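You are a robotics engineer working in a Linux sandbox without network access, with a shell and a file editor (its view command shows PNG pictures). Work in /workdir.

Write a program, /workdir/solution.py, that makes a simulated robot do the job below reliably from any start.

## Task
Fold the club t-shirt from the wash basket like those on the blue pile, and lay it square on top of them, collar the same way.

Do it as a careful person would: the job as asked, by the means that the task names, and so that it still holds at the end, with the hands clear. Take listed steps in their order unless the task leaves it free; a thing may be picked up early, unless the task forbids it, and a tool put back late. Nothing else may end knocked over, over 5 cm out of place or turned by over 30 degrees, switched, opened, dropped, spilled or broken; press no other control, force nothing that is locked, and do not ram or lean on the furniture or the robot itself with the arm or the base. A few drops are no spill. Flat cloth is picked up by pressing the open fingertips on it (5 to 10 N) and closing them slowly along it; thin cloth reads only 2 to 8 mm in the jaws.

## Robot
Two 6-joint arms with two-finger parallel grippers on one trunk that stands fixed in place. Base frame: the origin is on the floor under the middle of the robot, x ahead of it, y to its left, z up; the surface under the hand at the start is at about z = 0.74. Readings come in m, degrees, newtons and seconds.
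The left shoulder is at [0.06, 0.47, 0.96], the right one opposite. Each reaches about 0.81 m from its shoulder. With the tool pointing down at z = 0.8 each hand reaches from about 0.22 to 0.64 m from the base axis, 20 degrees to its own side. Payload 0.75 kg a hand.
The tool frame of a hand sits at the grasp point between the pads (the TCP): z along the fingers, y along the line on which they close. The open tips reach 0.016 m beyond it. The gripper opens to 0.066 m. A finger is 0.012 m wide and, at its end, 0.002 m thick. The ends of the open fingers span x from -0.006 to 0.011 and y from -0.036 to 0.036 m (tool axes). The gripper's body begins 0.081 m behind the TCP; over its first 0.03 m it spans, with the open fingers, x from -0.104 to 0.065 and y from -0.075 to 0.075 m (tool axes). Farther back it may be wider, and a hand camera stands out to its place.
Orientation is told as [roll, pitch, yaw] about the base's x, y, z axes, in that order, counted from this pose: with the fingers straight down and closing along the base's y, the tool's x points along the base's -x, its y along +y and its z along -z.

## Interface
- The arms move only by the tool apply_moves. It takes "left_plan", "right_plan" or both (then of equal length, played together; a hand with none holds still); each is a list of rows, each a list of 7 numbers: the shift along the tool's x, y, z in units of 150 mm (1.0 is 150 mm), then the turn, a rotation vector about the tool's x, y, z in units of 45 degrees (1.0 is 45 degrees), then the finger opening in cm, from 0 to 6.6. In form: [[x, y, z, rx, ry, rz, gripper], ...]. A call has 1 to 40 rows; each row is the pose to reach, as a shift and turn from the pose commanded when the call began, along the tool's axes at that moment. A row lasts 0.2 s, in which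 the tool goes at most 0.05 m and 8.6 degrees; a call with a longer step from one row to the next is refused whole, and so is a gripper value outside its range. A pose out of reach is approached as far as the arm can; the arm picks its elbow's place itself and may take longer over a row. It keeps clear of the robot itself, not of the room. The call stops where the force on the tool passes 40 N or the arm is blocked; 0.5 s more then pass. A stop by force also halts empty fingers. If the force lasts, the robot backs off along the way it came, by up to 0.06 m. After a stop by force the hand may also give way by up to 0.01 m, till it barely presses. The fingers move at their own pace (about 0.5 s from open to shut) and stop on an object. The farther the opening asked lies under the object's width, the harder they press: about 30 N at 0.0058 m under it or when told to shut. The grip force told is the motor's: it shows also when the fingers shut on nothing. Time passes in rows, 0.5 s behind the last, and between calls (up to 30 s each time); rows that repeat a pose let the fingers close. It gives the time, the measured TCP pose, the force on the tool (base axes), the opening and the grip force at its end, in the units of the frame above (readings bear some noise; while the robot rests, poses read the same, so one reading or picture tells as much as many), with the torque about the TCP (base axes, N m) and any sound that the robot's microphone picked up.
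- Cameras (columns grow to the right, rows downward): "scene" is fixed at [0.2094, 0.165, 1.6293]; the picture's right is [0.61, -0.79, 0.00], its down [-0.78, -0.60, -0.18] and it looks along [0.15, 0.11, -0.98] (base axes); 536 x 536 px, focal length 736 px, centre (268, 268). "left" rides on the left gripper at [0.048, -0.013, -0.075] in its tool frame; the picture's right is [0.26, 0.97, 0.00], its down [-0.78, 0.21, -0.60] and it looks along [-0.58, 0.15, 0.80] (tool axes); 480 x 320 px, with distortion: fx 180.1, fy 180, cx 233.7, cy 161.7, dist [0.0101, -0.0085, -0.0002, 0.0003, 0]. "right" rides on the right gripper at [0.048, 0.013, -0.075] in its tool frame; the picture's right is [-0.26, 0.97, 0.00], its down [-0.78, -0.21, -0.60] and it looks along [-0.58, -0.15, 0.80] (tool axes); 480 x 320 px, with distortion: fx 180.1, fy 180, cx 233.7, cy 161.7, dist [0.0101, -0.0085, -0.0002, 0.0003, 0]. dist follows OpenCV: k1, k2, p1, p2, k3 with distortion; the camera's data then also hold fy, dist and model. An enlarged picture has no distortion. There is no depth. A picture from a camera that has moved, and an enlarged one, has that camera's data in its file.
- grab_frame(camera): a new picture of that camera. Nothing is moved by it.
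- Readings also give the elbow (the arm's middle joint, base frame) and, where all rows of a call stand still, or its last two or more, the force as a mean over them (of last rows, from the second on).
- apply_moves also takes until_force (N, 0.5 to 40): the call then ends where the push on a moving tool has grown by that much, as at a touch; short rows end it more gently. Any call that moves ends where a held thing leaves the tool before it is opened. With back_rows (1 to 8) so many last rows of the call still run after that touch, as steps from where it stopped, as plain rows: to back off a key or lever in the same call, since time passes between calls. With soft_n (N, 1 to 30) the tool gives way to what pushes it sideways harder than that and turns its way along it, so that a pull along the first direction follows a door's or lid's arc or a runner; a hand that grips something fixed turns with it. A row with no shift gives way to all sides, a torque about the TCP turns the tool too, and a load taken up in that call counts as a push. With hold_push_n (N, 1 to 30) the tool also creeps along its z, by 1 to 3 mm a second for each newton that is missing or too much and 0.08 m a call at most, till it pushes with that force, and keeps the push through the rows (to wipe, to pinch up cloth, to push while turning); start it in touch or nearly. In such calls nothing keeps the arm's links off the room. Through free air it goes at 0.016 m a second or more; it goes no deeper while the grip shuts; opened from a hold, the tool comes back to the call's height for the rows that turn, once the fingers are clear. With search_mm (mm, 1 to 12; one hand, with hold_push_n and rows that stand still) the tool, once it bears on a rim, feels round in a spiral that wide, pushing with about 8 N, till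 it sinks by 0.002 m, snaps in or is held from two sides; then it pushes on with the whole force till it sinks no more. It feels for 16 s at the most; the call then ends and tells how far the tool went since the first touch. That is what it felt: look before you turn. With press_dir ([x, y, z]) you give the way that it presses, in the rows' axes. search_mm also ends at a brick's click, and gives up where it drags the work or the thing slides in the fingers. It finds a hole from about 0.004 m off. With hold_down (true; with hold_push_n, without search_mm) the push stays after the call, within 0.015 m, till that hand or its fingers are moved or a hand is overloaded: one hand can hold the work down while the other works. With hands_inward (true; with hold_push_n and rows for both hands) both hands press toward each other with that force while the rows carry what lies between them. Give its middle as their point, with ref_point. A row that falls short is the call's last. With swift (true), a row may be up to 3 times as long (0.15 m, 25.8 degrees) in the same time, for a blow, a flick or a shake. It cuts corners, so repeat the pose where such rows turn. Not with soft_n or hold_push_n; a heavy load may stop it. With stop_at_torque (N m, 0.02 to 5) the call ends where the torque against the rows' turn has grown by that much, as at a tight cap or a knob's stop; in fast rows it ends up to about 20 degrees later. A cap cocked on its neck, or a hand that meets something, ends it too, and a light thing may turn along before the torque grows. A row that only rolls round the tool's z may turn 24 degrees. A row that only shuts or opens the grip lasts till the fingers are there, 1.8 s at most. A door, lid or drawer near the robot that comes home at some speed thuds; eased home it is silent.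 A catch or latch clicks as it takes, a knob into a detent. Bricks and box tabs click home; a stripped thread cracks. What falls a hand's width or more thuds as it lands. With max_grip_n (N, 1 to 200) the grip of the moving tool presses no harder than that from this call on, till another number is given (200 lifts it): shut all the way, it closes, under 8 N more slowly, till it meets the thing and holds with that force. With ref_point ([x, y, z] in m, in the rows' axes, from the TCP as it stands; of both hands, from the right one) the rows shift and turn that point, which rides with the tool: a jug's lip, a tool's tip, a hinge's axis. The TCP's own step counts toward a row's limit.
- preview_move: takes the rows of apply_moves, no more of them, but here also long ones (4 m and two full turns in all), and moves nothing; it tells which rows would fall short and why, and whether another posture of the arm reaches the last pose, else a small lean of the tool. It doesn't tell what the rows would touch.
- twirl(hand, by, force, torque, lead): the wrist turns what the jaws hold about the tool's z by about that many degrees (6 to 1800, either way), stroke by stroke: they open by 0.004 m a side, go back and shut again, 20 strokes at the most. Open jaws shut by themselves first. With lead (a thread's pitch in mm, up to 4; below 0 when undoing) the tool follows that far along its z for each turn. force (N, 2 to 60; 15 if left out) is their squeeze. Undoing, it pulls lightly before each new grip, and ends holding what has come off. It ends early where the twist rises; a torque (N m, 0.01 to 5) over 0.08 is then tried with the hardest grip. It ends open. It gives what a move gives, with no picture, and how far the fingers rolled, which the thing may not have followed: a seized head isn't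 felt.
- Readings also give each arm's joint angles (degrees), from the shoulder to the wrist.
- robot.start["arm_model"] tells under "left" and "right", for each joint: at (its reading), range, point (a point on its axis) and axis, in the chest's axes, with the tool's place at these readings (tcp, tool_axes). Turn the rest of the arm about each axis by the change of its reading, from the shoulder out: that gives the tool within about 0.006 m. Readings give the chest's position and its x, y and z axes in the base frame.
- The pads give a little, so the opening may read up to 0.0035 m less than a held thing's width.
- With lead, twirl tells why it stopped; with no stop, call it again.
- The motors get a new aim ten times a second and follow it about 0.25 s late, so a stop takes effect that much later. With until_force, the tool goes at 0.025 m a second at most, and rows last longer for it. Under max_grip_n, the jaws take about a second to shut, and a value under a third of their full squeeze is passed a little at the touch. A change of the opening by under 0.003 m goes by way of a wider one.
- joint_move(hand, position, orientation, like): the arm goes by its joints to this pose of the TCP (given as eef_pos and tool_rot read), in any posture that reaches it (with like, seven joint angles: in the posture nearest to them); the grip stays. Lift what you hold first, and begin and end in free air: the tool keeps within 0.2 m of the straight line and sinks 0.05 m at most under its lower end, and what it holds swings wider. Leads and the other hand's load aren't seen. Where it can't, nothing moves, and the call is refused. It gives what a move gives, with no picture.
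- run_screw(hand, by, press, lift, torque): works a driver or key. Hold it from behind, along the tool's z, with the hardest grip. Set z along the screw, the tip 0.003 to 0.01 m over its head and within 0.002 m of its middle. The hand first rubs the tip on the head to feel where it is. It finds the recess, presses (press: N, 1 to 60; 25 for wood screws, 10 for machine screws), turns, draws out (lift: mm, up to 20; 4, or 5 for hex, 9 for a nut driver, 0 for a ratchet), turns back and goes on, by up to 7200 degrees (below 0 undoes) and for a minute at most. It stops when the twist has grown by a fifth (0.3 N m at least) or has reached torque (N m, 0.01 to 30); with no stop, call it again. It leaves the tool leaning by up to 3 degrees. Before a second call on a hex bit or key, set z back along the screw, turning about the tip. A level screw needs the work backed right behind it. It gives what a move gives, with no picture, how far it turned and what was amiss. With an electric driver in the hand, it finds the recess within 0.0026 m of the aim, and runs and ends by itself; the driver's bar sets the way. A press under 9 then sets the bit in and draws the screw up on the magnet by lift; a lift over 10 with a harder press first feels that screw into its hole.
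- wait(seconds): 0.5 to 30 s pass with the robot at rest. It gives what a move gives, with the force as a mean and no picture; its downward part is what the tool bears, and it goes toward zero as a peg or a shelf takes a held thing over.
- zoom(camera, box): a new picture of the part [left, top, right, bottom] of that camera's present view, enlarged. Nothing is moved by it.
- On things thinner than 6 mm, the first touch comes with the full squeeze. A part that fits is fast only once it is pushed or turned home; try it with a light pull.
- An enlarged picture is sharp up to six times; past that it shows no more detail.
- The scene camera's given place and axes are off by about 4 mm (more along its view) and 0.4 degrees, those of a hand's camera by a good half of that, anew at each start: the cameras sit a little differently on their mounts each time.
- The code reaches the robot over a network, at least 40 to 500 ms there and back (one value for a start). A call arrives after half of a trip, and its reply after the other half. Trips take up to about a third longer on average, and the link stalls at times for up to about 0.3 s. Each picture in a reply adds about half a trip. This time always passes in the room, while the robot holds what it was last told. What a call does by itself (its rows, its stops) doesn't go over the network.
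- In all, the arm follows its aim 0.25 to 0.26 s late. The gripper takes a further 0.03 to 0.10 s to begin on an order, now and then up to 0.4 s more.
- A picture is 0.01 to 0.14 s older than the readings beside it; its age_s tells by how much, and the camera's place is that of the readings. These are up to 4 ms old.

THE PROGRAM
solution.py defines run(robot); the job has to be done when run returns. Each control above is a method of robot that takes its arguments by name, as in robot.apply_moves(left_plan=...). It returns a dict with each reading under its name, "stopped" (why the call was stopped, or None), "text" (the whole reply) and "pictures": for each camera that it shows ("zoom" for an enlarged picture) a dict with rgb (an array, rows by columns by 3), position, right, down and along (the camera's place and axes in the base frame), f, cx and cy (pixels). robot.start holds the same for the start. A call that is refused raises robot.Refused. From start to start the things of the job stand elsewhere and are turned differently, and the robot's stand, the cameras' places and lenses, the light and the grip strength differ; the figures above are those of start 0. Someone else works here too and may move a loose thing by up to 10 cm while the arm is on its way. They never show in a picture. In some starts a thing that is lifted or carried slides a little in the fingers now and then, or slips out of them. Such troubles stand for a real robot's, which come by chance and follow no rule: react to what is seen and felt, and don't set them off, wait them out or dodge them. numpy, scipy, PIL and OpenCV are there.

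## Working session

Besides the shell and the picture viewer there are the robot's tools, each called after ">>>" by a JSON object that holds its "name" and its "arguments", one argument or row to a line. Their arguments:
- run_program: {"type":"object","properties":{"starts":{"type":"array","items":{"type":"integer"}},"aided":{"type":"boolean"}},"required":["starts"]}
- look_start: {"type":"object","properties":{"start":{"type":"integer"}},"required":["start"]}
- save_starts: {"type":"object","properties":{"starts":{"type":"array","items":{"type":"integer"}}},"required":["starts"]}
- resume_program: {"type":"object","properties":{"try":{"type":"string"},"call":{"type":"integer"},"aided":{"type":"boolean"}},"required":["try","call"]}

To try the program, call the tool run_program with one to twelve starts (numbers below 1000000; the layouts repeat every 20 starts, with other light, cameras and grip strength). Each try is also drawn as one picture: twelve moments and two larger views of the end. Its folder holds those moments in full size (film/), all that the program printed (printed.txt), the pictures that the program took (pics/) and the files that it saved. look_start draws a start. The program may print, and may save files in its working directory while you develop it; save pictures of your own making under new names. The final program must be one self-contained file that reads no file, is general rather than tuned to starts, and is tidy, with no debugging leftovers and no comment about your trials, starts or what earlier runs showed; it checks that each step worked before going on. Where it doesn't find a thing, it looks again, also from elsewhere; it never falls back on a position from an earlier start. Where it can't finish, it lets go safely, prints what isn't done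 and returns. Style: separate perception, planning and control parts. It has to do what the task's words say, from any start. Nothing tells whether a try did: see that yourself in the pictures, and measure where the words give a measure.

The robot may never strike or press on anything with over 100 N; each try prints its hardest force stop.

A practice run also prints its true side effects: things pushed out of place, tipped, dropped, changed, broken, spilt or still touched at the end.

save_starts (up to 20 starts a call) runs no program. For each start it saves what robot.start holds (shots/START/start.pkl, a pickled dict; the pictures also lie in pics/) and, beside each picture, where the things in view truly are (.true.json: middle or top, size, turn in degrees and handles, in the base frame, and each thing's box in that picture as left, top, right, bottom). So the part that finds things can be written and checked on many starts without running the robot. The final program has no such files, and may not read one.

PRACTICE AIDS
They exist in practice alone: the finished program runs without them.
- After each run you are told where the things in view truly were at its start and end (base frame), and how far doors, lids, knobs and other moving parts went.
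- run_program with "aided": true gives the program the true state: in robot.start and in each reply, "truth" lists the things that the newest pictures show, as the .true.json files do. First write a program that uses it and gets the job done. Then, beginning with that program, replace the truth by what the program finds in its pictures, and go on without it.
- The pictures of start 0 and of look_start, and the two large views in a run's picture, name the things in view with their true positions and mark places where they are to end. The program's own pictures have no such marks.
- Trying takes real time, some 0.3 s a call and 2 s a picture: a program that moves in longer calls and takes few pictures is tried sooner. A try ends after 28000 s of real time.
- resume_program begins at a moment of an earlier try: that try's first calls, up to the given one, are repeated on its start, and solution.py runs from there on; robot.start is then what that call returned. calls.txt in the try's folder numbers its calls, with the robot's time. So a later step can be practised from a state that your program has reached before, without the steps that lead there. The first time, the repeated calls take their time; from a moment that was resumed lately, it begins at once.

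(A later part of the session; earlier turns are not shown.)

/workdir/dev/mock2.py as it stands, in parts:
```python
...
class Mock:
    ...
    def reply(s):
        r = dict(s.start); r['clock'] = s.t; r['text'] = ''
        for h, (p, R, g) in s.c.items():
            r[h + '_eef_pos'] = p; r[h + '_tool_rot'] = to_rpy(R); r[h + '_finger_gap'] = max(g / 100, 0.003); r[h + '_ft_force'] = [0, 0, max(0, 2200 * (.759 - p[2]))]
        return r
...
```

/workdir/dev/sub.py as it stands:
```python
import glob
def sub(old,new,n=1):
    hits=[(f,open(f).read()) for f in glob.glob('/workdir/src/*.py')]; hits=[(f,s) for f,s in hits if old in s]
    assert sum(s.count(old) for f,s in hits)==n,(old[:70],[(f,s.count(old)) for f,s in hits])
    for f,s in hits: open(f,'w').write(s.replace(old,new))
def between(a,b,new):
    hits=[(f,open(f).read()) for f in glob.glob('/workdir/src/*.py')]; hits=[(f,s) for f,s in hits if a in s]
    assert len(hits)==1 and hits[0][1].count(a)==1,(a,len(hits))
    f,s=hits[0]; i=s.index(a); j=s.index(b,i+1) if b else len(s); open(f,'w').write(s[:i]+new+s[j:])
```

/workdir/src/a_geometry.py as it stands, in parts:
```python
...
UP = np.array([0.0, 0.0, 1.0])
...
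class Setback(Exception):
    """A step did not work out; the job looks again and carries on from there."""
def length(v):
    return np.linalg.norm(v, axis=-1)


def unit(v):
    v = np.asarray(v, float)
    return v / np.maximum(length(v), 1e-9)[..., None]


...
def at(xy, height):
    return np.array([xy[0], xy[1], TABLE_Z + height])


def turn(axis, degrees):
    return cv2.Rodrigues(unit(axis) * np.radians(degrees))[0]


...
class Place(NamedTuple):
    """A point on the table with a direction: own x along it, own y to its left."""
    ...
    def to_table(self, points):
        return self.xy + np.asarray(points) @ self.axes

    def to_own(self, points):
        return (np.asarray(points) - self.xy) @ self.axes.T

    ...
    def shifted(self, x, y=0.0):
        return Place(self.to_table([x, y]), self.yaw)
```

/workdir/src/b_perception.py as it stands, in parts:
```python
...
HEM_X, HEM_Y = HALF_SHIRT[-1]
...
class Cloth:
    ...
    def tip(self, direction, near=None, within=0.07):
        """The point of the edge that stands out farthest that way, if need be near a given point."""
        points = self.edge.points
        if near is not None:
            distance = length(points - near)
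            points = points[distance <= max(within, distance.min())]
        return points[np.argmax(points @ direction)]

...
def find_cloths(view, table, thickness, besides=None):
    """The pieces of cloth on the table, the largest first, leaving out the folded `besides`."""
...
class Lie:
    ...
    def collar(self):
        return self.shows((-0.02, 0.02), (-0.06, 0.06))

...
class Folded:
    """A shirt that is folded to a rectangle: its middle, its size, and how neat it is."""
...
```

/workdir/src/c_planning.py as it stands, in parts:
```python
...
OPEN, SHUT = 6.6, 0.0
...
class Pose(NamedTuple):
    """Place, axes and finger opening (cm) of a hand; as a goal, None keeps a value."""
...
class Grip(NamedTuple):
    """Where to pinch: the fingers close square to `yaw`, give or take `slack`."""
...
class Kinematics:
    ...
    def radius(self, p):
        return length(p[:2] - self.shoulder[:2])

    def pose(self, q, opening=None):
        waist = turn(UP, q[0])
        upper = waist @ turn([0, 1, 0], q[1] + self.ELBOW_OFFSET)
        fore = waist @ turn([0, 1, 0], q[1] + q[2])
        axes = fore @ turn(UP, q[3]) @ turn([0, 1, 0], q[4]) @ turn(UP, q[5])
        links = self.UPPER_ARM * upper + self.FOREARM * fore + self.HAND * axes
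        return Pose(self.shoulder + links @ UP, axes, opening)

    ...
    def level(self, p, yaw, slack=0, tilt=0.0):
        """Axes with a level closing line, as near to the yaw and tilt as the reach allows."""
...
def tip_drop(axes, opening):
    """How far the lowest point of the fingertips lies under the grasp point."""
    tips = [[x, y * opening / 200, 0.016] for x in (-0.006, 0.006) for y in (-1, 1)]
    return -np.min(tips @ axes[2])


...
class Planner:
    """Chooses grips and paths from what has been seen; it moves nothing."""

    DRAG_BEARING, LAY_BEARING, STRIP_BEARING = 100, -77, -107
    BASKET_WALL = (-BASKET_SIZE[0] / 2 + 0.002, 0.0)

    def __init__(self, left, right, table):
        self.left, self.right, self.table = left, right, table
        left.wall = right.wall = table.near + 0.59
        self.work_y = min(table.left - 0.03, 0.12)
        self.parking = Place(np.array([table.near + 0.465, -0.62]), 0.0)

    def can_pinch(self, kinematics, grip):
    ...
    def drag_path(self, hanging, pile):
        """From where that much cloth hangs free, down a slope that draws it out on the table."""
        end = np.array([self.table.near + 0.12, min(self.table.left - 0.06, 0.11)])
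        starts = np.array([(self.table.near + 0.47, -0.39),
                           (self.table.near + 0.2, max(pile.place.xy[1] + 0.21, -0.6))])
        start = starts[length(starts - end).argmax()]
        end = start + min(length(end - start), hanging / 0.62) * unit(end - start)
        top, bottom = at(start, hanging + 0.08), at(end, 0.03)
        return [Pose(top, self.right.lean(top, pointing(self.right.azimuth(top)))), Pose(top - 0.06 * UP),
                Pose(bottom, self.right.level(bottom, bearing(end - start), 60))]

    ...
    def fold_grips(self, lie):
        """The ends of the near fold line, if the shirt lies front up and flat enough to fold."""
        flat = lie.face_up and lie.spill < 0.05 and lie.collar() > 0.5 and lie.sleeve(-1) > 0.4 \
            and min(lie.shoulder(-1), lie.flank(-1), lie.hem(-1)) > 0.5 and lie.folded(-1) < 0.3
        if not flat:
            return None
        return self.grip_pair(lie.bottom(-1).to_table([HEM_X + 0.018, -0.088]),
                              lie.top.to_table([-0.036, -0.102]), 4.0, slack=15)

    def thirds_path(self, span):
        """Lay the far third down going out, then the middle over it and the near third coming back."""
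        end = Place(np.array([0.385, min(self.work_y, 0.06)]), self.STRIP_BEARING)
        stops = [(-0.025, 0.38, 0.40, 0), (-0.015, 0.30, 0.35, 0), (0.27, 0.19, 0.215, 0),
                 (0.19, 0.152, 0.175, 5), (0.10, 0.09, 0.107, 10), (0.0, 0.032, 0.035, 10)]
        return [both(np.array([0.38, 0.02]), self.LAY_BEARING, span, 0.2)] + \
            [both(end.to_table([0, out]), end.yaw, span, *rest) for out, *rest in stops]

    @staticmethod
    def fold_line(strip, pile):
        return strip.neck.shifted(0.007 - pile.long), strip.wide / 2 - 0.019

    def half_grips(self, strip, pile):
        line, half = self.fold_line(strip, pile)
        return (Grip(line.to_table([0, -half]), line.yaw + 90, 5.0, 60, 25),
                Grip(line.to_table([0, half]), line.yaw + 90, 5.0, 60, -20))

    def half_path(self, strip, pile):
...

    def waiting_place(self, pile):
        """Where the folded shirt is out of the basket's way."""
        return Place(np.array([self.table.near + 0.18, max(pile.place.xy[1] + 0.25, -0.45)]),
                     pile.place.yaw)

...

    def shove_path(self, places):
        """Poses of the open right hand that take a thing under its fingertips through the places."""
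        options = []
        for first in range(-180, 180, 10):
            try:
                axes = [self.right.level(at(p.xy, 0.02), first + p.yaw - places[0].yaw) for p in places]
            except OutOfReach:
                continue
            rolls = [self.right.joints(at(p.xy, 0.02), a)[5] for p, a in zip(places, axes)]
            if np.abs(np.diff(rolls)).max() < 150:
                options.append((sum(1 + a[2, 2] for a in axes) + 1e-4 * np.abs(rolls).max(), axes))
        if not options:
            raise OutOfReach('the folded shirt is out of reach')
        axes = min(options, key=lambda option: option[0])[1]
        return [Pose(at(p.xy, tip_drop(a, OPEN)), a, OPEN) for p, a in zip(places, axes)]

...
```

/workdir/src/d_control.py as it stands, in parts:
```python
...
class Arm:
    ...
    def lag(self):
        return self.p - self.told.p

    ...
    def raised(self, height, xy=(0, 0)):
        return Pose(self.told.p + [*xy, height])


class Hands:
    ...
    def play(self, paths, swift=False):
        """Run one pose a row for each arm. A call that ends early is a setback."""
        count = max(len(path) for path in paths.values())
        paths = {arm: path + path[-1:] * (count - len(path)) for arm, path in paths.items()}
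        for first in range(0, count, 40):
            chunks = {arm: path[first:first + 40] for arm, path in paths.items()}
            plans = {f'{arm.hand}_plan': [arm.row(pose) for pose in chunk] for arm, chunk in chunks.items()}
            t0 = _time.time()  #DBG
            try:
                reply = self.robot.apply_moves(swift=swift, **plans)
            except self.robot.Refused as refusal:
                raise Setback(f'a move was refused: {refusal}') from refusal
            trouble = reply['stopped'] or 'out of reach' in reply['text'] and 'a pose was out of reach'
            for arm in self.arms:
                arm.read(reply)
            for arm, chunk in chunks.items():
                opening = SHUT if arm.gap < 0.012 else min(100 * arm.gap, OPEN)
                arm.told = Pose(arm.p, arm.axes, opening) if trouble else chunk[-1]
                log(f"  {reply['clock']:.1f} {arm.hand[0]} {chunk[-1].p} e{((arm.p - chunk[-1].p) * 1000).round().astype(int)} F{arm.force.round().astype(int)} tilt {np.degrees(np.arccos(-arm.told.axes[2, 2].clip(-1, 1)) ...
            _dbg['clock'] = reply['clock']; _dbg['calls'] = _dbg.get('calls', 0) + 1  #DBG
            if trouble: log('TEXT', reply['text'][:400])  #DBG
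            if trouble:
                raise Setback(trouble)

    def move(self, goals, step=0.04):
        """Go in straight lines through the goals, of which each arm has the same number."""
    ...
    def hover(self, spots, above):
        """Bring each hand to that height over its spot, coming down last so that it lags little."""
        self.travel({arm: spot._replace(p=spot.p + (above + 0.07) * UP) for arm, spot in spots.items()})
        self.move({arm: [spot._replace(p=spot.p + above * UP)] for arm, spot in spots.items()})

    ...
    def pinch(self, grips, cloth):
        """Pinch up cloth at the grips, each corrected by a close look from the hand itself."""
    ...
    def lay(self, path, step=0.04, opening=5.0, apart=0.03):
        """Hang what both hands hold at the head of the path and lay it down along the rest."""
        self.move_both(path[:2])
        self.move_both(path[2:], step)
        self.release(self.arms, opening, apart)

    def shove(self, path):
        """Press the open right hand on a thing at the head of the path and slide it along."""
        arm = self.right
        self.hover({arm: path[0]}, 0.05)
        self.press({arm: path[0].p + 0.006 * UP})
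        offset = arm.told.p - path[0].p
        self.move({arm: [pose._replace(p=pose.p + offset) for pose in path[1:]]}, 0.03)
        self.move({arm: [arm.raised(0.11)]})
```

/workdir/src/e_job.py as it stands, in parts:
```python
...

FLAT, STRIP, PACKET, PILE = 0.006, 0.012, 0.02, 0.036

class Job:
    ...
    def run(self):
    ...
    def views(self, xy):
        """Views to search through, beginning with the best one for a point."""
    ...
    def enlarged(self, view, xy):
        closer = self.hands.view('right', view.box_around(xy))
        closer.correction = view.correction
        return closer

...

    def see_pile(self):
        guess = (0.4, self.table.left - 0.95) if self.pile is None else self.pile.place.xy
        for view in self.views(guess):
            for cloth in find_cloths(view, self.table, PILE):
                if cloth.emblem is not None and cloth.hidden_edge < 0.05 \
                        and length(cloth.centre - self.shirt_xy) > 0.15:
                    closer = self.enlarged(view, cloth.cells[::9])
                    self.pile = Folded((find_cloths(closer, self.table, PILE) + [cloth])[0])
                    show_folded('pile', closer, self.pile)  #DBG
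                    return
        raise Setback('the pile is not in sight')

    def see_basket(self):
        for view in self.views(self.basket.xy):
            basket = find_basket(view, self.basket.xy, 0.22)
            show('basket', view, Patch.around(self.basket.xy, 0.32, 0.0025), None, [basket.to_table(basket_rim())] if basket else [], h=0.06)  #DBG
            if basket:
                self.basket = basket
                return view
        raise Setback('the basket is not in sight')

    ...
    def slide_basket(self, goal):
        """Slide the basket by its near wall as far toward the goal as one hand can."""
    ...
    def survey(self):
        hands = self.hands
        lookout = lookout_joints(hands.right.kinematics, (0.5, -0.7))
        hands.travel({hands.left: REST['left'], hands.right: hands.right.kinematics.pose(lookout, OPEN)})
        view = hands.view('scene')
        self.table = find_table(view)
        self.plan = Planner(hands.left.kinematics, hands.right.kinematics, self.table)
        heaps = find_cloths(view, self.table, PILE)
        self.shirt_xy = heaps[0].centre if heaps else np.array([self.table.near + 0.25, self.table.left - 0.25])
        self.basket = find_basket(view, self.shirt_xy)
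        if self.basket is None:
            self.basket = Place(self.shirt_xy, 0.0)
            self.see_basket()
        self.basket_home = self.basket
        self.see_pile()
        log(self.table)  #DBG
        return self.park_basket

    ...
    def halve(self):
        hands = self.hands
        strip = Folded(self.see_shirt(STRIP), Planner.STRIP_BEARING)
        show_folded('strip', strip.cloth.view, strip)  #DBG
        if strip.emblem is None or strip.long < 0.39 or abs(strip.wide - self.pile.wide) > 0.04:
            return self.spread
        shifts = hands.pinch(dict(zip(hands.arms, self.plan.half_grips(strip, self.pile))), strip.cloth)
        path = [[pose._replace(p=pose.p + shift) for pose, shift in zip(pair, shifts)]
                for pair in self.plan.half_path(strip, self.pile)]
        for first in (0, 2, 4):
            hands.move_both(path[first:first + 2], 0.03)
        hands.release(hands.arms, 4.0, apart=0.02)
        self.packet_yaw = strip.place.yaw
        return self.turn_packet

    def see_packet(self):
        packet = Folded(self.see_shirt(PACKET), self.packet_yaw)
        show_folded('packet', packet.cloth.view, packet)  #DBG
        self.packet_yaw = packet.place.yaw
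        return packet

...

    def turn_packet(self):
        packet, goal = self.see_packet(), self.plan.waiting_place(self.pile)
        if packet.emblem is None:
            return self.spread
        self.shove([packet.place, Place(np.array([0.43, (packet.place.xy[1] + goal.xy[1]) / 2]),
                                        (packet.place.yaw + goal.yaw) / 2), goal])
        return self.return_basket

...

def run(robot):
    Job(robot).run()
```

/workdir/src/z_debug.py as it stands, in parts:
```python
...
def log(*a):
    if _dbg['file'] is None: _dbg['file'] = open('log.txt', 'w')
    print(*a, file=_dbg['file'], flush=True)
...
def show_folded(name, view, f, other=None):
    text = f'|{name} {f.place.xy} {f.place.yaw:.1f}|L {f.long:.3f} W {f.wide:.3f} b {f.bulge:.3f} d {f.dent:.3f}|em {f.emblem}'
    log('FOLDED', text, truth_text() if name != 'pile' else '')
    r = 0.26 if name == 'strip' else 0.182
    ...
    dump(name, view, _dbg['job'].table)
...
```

View /tmp/m1.png

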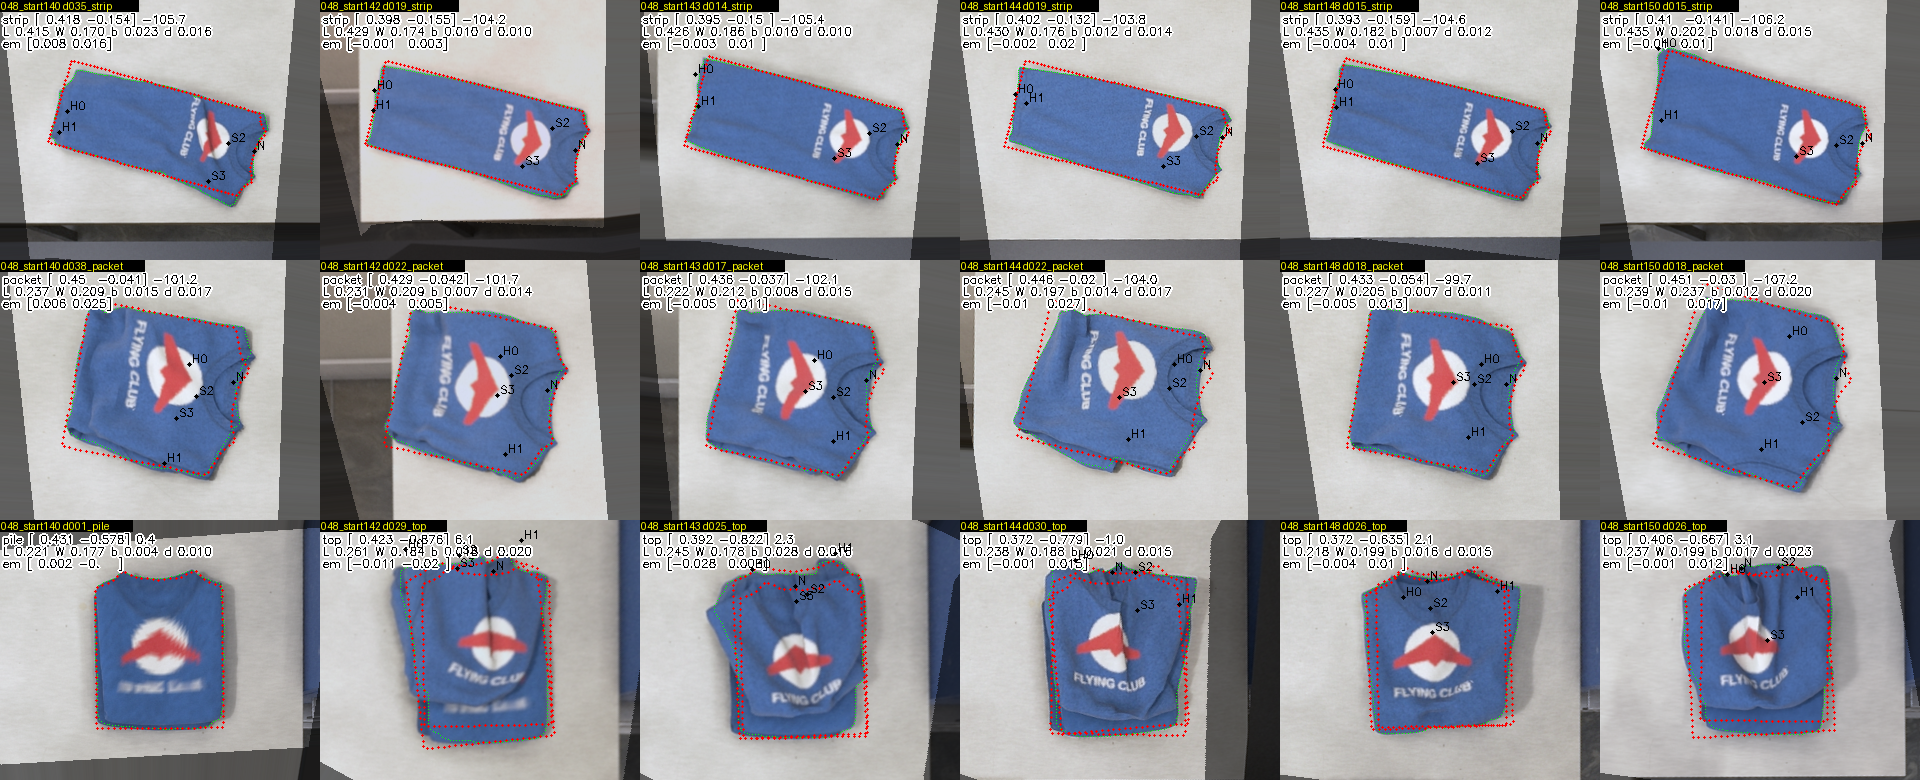

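```bash
cd /workdir; cp -r src /tmp/src_048
cd dev; cat > /tmp/e5.py <<'EOF'
from sub import *
sub("gap {arm.gap * 1000:.1f} t{","gap {arm.gap * 1000:.1f} q{np.delete(reply[arm.hand + '_joint angles'], 2).round().astype(int)} t{")
sub("log('TEXT', reply['text'][:400])","log('TEXT', [l for l in reply['text'].splitlines() if not l.startswith(('left_', 'right_', 'chest', 'clock', 'truth'))])")
sub("(self.table.near + 0.47, -0.39)","(0.64, -0.39)")
sub("[HEM_X + 0.018, -0.088]","[HEM_X + 0.018, -0.076]")
sub("[-0.036, -0.102]","[-0.034, -0.085]")
between("    def waiting_place","    def shove_path",'''    def staging_place(self, pile, packet):
        """Where the folded shirt waits for the pile: in line with it, beyond its collar."""
        return self.meeting.shifted((pile.long + packet.long) / 2 + 0.035)

    def push_path(self, pile, goal):
        """The hand that pushes the pile next, its poses at the pile's side, and where the pile gets to."""
        way = 1 if goal.xy[1] > pile.place.xy[1] else -1
        hand = 'left' if way < 0 and pile.place.xy[1] > self.PILE_HANDOVER_Y + 0.04 else 'right'
        travel = goal.xy - pile.place.xy
        if hand == 'left':
            travel *= min(1, (self.PILE_HANDOVER_Y - pile.place.xy[1]) / travel[1])
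        places = [Place(pile.place.xy + share * travel, pile.place.yaw + share * (goal.yaw - pile.place.yaw))
                  for share in np.linspace(0, 1, 2 + int(length(travel) / 0.12))]
        poses = []
        for place in [pile.place.shifted(0, -0.04 * way)] + places + [places[-1].shifted(0, -0.025 * way)]:
            xy = place.to_table([0, -way * (pile.wide / 2 + 0.018)])
            axes = getattr(self, hand).level(at(xy, 0.02), place.yaw - 90, 15, -10 if way > 0 else 26)
            poses.append(Pose(at(xy, tip_drop(axes, OPEN) + 0.006), axes, OPEN))
        return hand, poses, places[-1]

''')
sub("    BASKET_WALL = (","    PILE_HANDOVER_Y = -0.23\n    BASKET_WALL = (")
sub("        self.parking = Place(","        self.meeting = Place(np.array([max(table.near + 0.135, 0.35), -0.03]), 0.0)\n        self.parking = Place(")
between("    @staticmethod\n    def stack_grip",None,'''    def stack_grips(self, packet):
        """The two corners of the folded edge."""
        corners = [packet.cloth.tip(unit([-1, side]) @ packet.place.axes) for side in (1, -1)]
        sides = [packet.place.to_own(corner)[1] for corner in corners]
        points = packet.place.to_table([[0.024 - packet.long / 2, y - 0.022 * np.sign(y)] for y in sides])
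        return tuple(Grip(xy, packet.place.yaw - 65 * side, 3.8, 30, 30) for xy, side in zip(points, (1, -1)))

    def stack_path(self, packet, pile, held):
        """Draw the folded shirt by those corners over the pile's collar and down on its other end."""
        paths = []
        for kinematics, grip, pose in zip((self.left, self.right), self.stack_grips(packet), held):
            x, y = packet.place.to_own(grip.xy)
            x, y = x - 0.004, y + 0.003 * np.sign(y)
            start = pile.place.to_own(grip.xy)[0]
            stops = [(start - 0.012, 0.088, 1), (pile.long / 2 - 0.03, 0.092, 1),
                     (x + 0.03, 0.088, 1), (x, 0.08, 0.5), (x, 0.07, 0.25)]
            axes = turn(UP, pile.place.yaw - packet.place.yaw) @ pose.axes
            paths.append([])
            for along, height, rising in stops:
                xy = pile.place.to_table([along, y]) + pose.p[:2] - grip.xy
                paths[-1].append(Pose(at(xy, height + rising * kinematics.sag(xy)), axes))
        return list(zip(*paths))
''')
sub('''    def pose(self, q, opening=None):''','''    def sag(self, p):
        """How far the hand stays under its aim while the arm rises or draws in."""
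        return 0.062 * self.radius(p) - 0.008

    def pose(self, q, opening=None):''')
sub('''    def shove(self, path):''','''    def push(self, arm, path):
        """Set the open hand down at the head of the path and run it along just over the table."""
        self.hover({arm: path[0]}, 0.07)
        offset = arm.table_offset * UP - arm.lag
        self.move({arm: [path[0]._replace(p=path[0].p + offset)]}, 0.025)
        if arm.lag[2] > 0.018:
            raise Setback('the fingers came down on something')
        self.move({arm: [pose._replace(p=pose.p + offset) for pose in path[1:]]}, 0.025)
        self.move({arm: [arm.raised(0.13)]})

    def shove(self, path):''')
between("    def see_pile(self)","    def see_basket",'''    def see_pile(self, thickness=PILE):
        """Measure the pile: the cloth with an emblem that lies nearest to where it is expected."""
        expected = np.array([0.4, self.table.left - 0.95]) if self.pile is None else self.pile.place.xy

        def found(view):
            cloths = [cloth for cloth in find_cloths(view, self.table, thickness) if cloth.emblem is not None]
            cloth = min(cloths, key=lambda cloth: length(cloth.centre - expected), default=None)
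            near = cloth and length(cloth.centre - expected) < (0.4 if self.pile is None else 0.2)
            return cloth if near and cloth.hidden_edge < 0.08 else None

        for view in self.views(expected):
            cloth = found(view)
            if cloth:
                closer = self.enlarged(view, cloth.cells[::9])
                pile = Folded(found(closer) or cloth, self.pile and self.pile.place.yaw)
                show_folded('pile' if thickness == PILE else 'top', closer, pile, self.pile)  #DBG
                return pile
        raise Setback('the pile is not in sight')

''')
sub("        self.see_pile()\n        log(self.table)","        self.pile = self.see_pile()\n        self.pile_home = self.pile.place\n        log(self.table)")
sub("FLAT, STRIP, PACKET, PILE = 0.006, 0.012, 0.02, 0.036","FLAT, STRIP, PACKET, PILE, STACK = 0.006, 0.012, 0.02, 0.036, 0.056")
sub("        return self.turn_packet\n","        return self.stage_packet\n")
between("    def turn_packet","def run(robot)",'''    def stage_packet(self):
        packet = self.see_packet()
        if packet.emblem is None:
            return self.spread
        goal = self.plan.staging_place(self.pile, packet)
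        turning = np.array([0.47, -0.08])
        self.shove([packet.place, Place(turning, (packet.place.yaw + goal.yaw) / 2),
                    Place(turning + [0.04, 0], goal.yaw), goal], 0.03)
        return self.fetch_pile

    def push_pile(self, goal):
        hand, path, place = self.plan.push_path(self.pile, goal)
        self.hands.push(getattr(self.hands, hand), path)
        self.pile.place = place

    def fetch_pile(self):
        self.pile = self.see_pile()
        if abs(self.pile.place.xy[1] - self.plan.meeting.xy[1]) < 0.03:
            return self.stack
        self.push_pile(self.plan.meeting)
        return self.fetch_pile

    def stack(self):
        hands = self.hands
        packet = self.see_packet()
        hands.pinch(dict(zip(hands.arms, self.plan.stack_grips(packet))), packet.cloth)
        path = self.plan.stack_path(packet, self.pile, [Pose(arm.p, arm.told.axes) for arm in hands.arms])
        hands.lay(path, 0.03, 3.5, 0.02)
        return self.return_pile

    def return_pile(self):
        self.pile.place = self.see_pile(STACK).place
        if abs(self.pile.place.xy[1] - self.pile_home.xy[1]) < 0.025:
            return self.return_basket
        self.push_pile(self.pile_home)
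        return self.return_pile

    def return_basket(self):
        self.see_basket()
        if length(self.basket.xy - self.basket_home.xy) < 0.025 and abs(self.basket.yaw - self.basket_home.yaw) < 12:
            self.basket_away = False
            return None
        self.slide_basket(self.basket_home)
        return self.return_basket


''')
EOF
PYTHONPATH=. python3 /tmp/e5.py; cat mock2.py | head -120
```

```text
"""Offline dry run of solution.py with a scripted cloth and a flat renderer: mock2.py layout..."""
import sys, os, pickle, json, runpy, glob, traceback
sys.path.insert(0, '/workdir/dev')
from kin import *
S = runpy.run_path('/workdir/solution.py'); Place = S['Place']; A = np.array
TABS={0:(.23,.39),1:(.18,.34),2:(.23,.09),3:(.18,.14),4:(.18,.19),5:(.18,.24),6:(.23,.14),7:(.23,.09),8:(.18,.34),9:(.18,.24),10:(.23,.29),11:(.18,.14),12:(.23,.09),13:(.23,.14),14:(.18,.19),15:(.23,.09),16:(.18,.34),17:(.18,.34),18:(.23,.09),19:(.23,.29)}
class Mock:
    class Refused(Exception): pass
    def __init__(s, n):
        s.start = pickle.load(open(f'/workdir/shots/{n}/start.pkl', 'rb')); s.near, s.end = TABS[n]
        b = [t for t in json.load(open(f'/workdir/shots/{n}/pics/000_scene.true.json'))['things'] if 'wash' in t['name']][0]
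        s.basket = Place(A(b['centre'][:2]), b['yaw'] + 90); s.home = s.basket
        s.c = {h: [A(s.start[h + '_eef_pos']) + [0, 0, .006], TOOL_DOWN.copy(), 6.6] for h in ('left', 'right')}; s.t = 0; s.k = 0; s.onb = {}
        dy = min(s.end - .03, .12) - .06; sh = S['SHIRT_CORNERS']; fo = S['folded_outline']
        s.pile = Place(A([s.near + .203 + .1, s.end - .98]), 1)
        s.states = [None, (A([(0.4,-.05),(.28,-.1),(.33,-.25),(.39,-.33),(.55,-.27)]), Place(A([0,dy]),0), 0), (A([(.35,.02),(.33,-.2),(.4,-.46),(.52,-.43),(.46,-.2)]), Place(A([0,dy]),0), 0),
            (A([p for p in sh if p[0] > -.2 or p[1] > 0]), Place(A([.583, -.307+dy]), -21), 1), (sh, Place(A([.56, -.396+dy]), -69), 1),
            (fo(.435, .18).points, Place(A([.348, -.359]), -107), 1), (fo(.235, .19).points, Place(A([.424, -.13]), -107), 1), (fo(.235, .19).points, s.pile, 1)]
    def reply(s):
        r = dict(s.start); r['clock'] = s.t; r['text'] = ''
        for h, (p, R, g) in s.c.items():
            r[h + '_eef_pos'] = p; r[h + '_tool_rot'] = to_rpy(R); r[h + '_finger_gap'] = max(g / 100, 0.003); r[h + '_ft_force'] = [0, 0, max(0, 2200 * (.759 - p[2]))]
        return r
    def apply_moves(s, left_plan=None, right_plan=None, swift=False, **kw):
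        adv = False
        for h, pl in (('left', left_plan), ('right', right_plan)):
            if pl is None: continue
            assert len(pl) <= 40
            p0, R0, g = s.c[h]; a = A([[0] * 7] + pl); k = 3 if swift else 1
            assert np.linalg.norm(np.diff(a[:, :3], axis=0), axis=1).max() * .15 <= .05 * k, 'step'
            rs = Rot.from_rotvec(a[:, 3:6] * 45, degrees=True)
            assert np.degrees((rs[:-1].inv() * rs[1:]).magnitude()).max() <= 8.6 * k, 'turn'
            for i in range(1, len(a)):
                p, R, g = s.c[h]; q, Q, o = p0 + R0 @ a[i, :3] * .15, R0 @ rs[i].as_matrix(), a[i, 6]; assert 0 <= o <= 6.6
                assert margin(ik(h, q, Q)) > 0, ('reach', h, q)
                d = np.degrees(np.arctan2(Q[1, 1], Q[0, 1]) - np.arctan2(R[1, 1], R[0, 1]))
                carry = lambda P: Place(Place(q[:2], d).to_table(P.xy - p[:2]), S['wrap'](P.yaw + d))
                if g > 0 and o == 0: s.onb[h] = p[2] > .77 and np.linalg.norm(s.basket.to_table([-.115, 0]) - q[:2]) < .03
                if g == 0 and s.onb.get(h): s.basket = carry(s.basket)
                if g == 0 and o > 0 and not s.onb.get(h): adv = True
                if g == o == 6.6 and p[2] < .77 and s.k == 6: s.states[6] = (s.states[6][0], carry(s.states[6][1]), 1)
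                s.c[h] = [q, Q, o]
            n = len(pl)
        s.k = min(s.k + adv, 7); s.t += .2 * n + .7
        return s.reply()
    def render(s, c, W, H):
        u, v = np.meshgrid(np.arange(W) + .5, np.arange(H) + .5)
        d = (u - c['cx'])[..., None] / c['f'] * c['right'] + (v - c['cy'])[..., None] / c['f'] * c['down'] + c['along']
        im = np.zeros((H, W, 3), np.uint8); im[:] = 50
        def paint(poly, h, col, w=0):
            xy = c['position'][:2] + d[..., :2] * ((.74 + h - c['position'][2]) / np.minimum(d[..., 2:], -1e-3))
            m = np.zeros((2200, 1200), np.uint8); P = np.int32((A(poly) + [0, 1.4]) * 1000)
            cv2.polylines(m, [P], True, 255, w) if w else cv2.fillPoly(m, [P], 255)
            im[cv2.remap(m, np.float32(((xy + [0, 1.4]) * 1000).clip(-9e3, 9e3)), None, 0) > 0] = col
        paint([(s.near, s.end), (s.near + .6, s.end), (s.near + .6, s.end - 1.2), (s.near, s.end - 1.2)], 0, (205, 195, 165))
        paint(s.basket.to_table(S['basket_rim']()), .06, (160, 150, 130)); paint(s.basket.to_table(S['basket_rim']()), .06, (235, 225, 200), 9)
        circ = A([S['heading'](a) for a in range(0, 360, 20)])
        def shirt(poly, P, logo, h):
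            paint(P.to_table(poly), 0.003, (60, 90, 125)); paint(P.to_table(poly), h, (60, 90, 125))
            if logo: paint(P.to_table(S['EMBLEM'] + .036 * circ), h, (220, 210, 180)); paint(P.to_table(S['EMBLEM'] + [.014, .05] * circ), h, (200, 50, 45))
        shirt(S['folded_outline'](.229, .189).points, s.pile, 1, .04)
        shirt(*(s.states[s.k] or (.08 * circ, s.basket, 0)), (.06, .02, .02, .005, .005, .012, .02, .06)[s.k])
        return dict(c, rgb=cv2.GaussianBlur(im, (0, 0), .8))
    def cam(s, camera):
        if camera == 'scene': return {k: v for k, v in s.start['pictures']['scene'].items()}, 536, 536
        p, R, g = s.c[camera]; y = 1 if camera == 'right' else -1
        return dict(position=p + R @ [.048, .013 * y, -.075], right=R @ [-.256 * y, .967, 0], down=R @ [-.776, -.206 * y, -.596], along=R @ [-.576, -.153 * y, .803], f=180, cx=233.7, cy=161.7), 480, 320
    def grab_frame(s, camera): return dict(s.reply(), pictures={camera: s.render(*s.cam(camera))})
    def zoom(s, camera, box):
        c, W, H = s.cam(camera); assert 0 <= box[0] < box[2] <= W and 0 <= box[1] < box[3] <= H; k = W / (box[2] - box[0])
        return dict(s.reply(), pictures={'zoom': s.render(dict(c, f=c['f'] * k, cx=(c['cx'] - box[0]) * k, cy=(c['cy'] - box[1]) * k), W, H)})
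    def wait(s, **k): return s.reply()
for n in sys.argv[1:]:
    d = f'/tmp/mock{n}'; os.makedirs(d, exist_ok=True); os.chdir(d); [os.remove(f) for f in glob.glob('*')]
    m = Mock(int(n))
    try: runpy.run_path('/workdir/solution.py')['run'](m); print(n, 'state', m.k, 'time', round(m.t), 'basket', (m.basket.xy - m.home.xy).round(3))
    except Exception: print(n, traceback.format_exc()[-900:])
```

```bash
cd /workdir && ls && wc -l src/*.py
```

```text
data
dev
pics
runs
shots
solution.py
src
start0
   88 src/a_geometry.py
  588 src/b_perception.py
  355 src/c_planning.py
  207 src/d_control.py
  299 src/e_job.py
   88 src/z_debug.py
 1625 total
```

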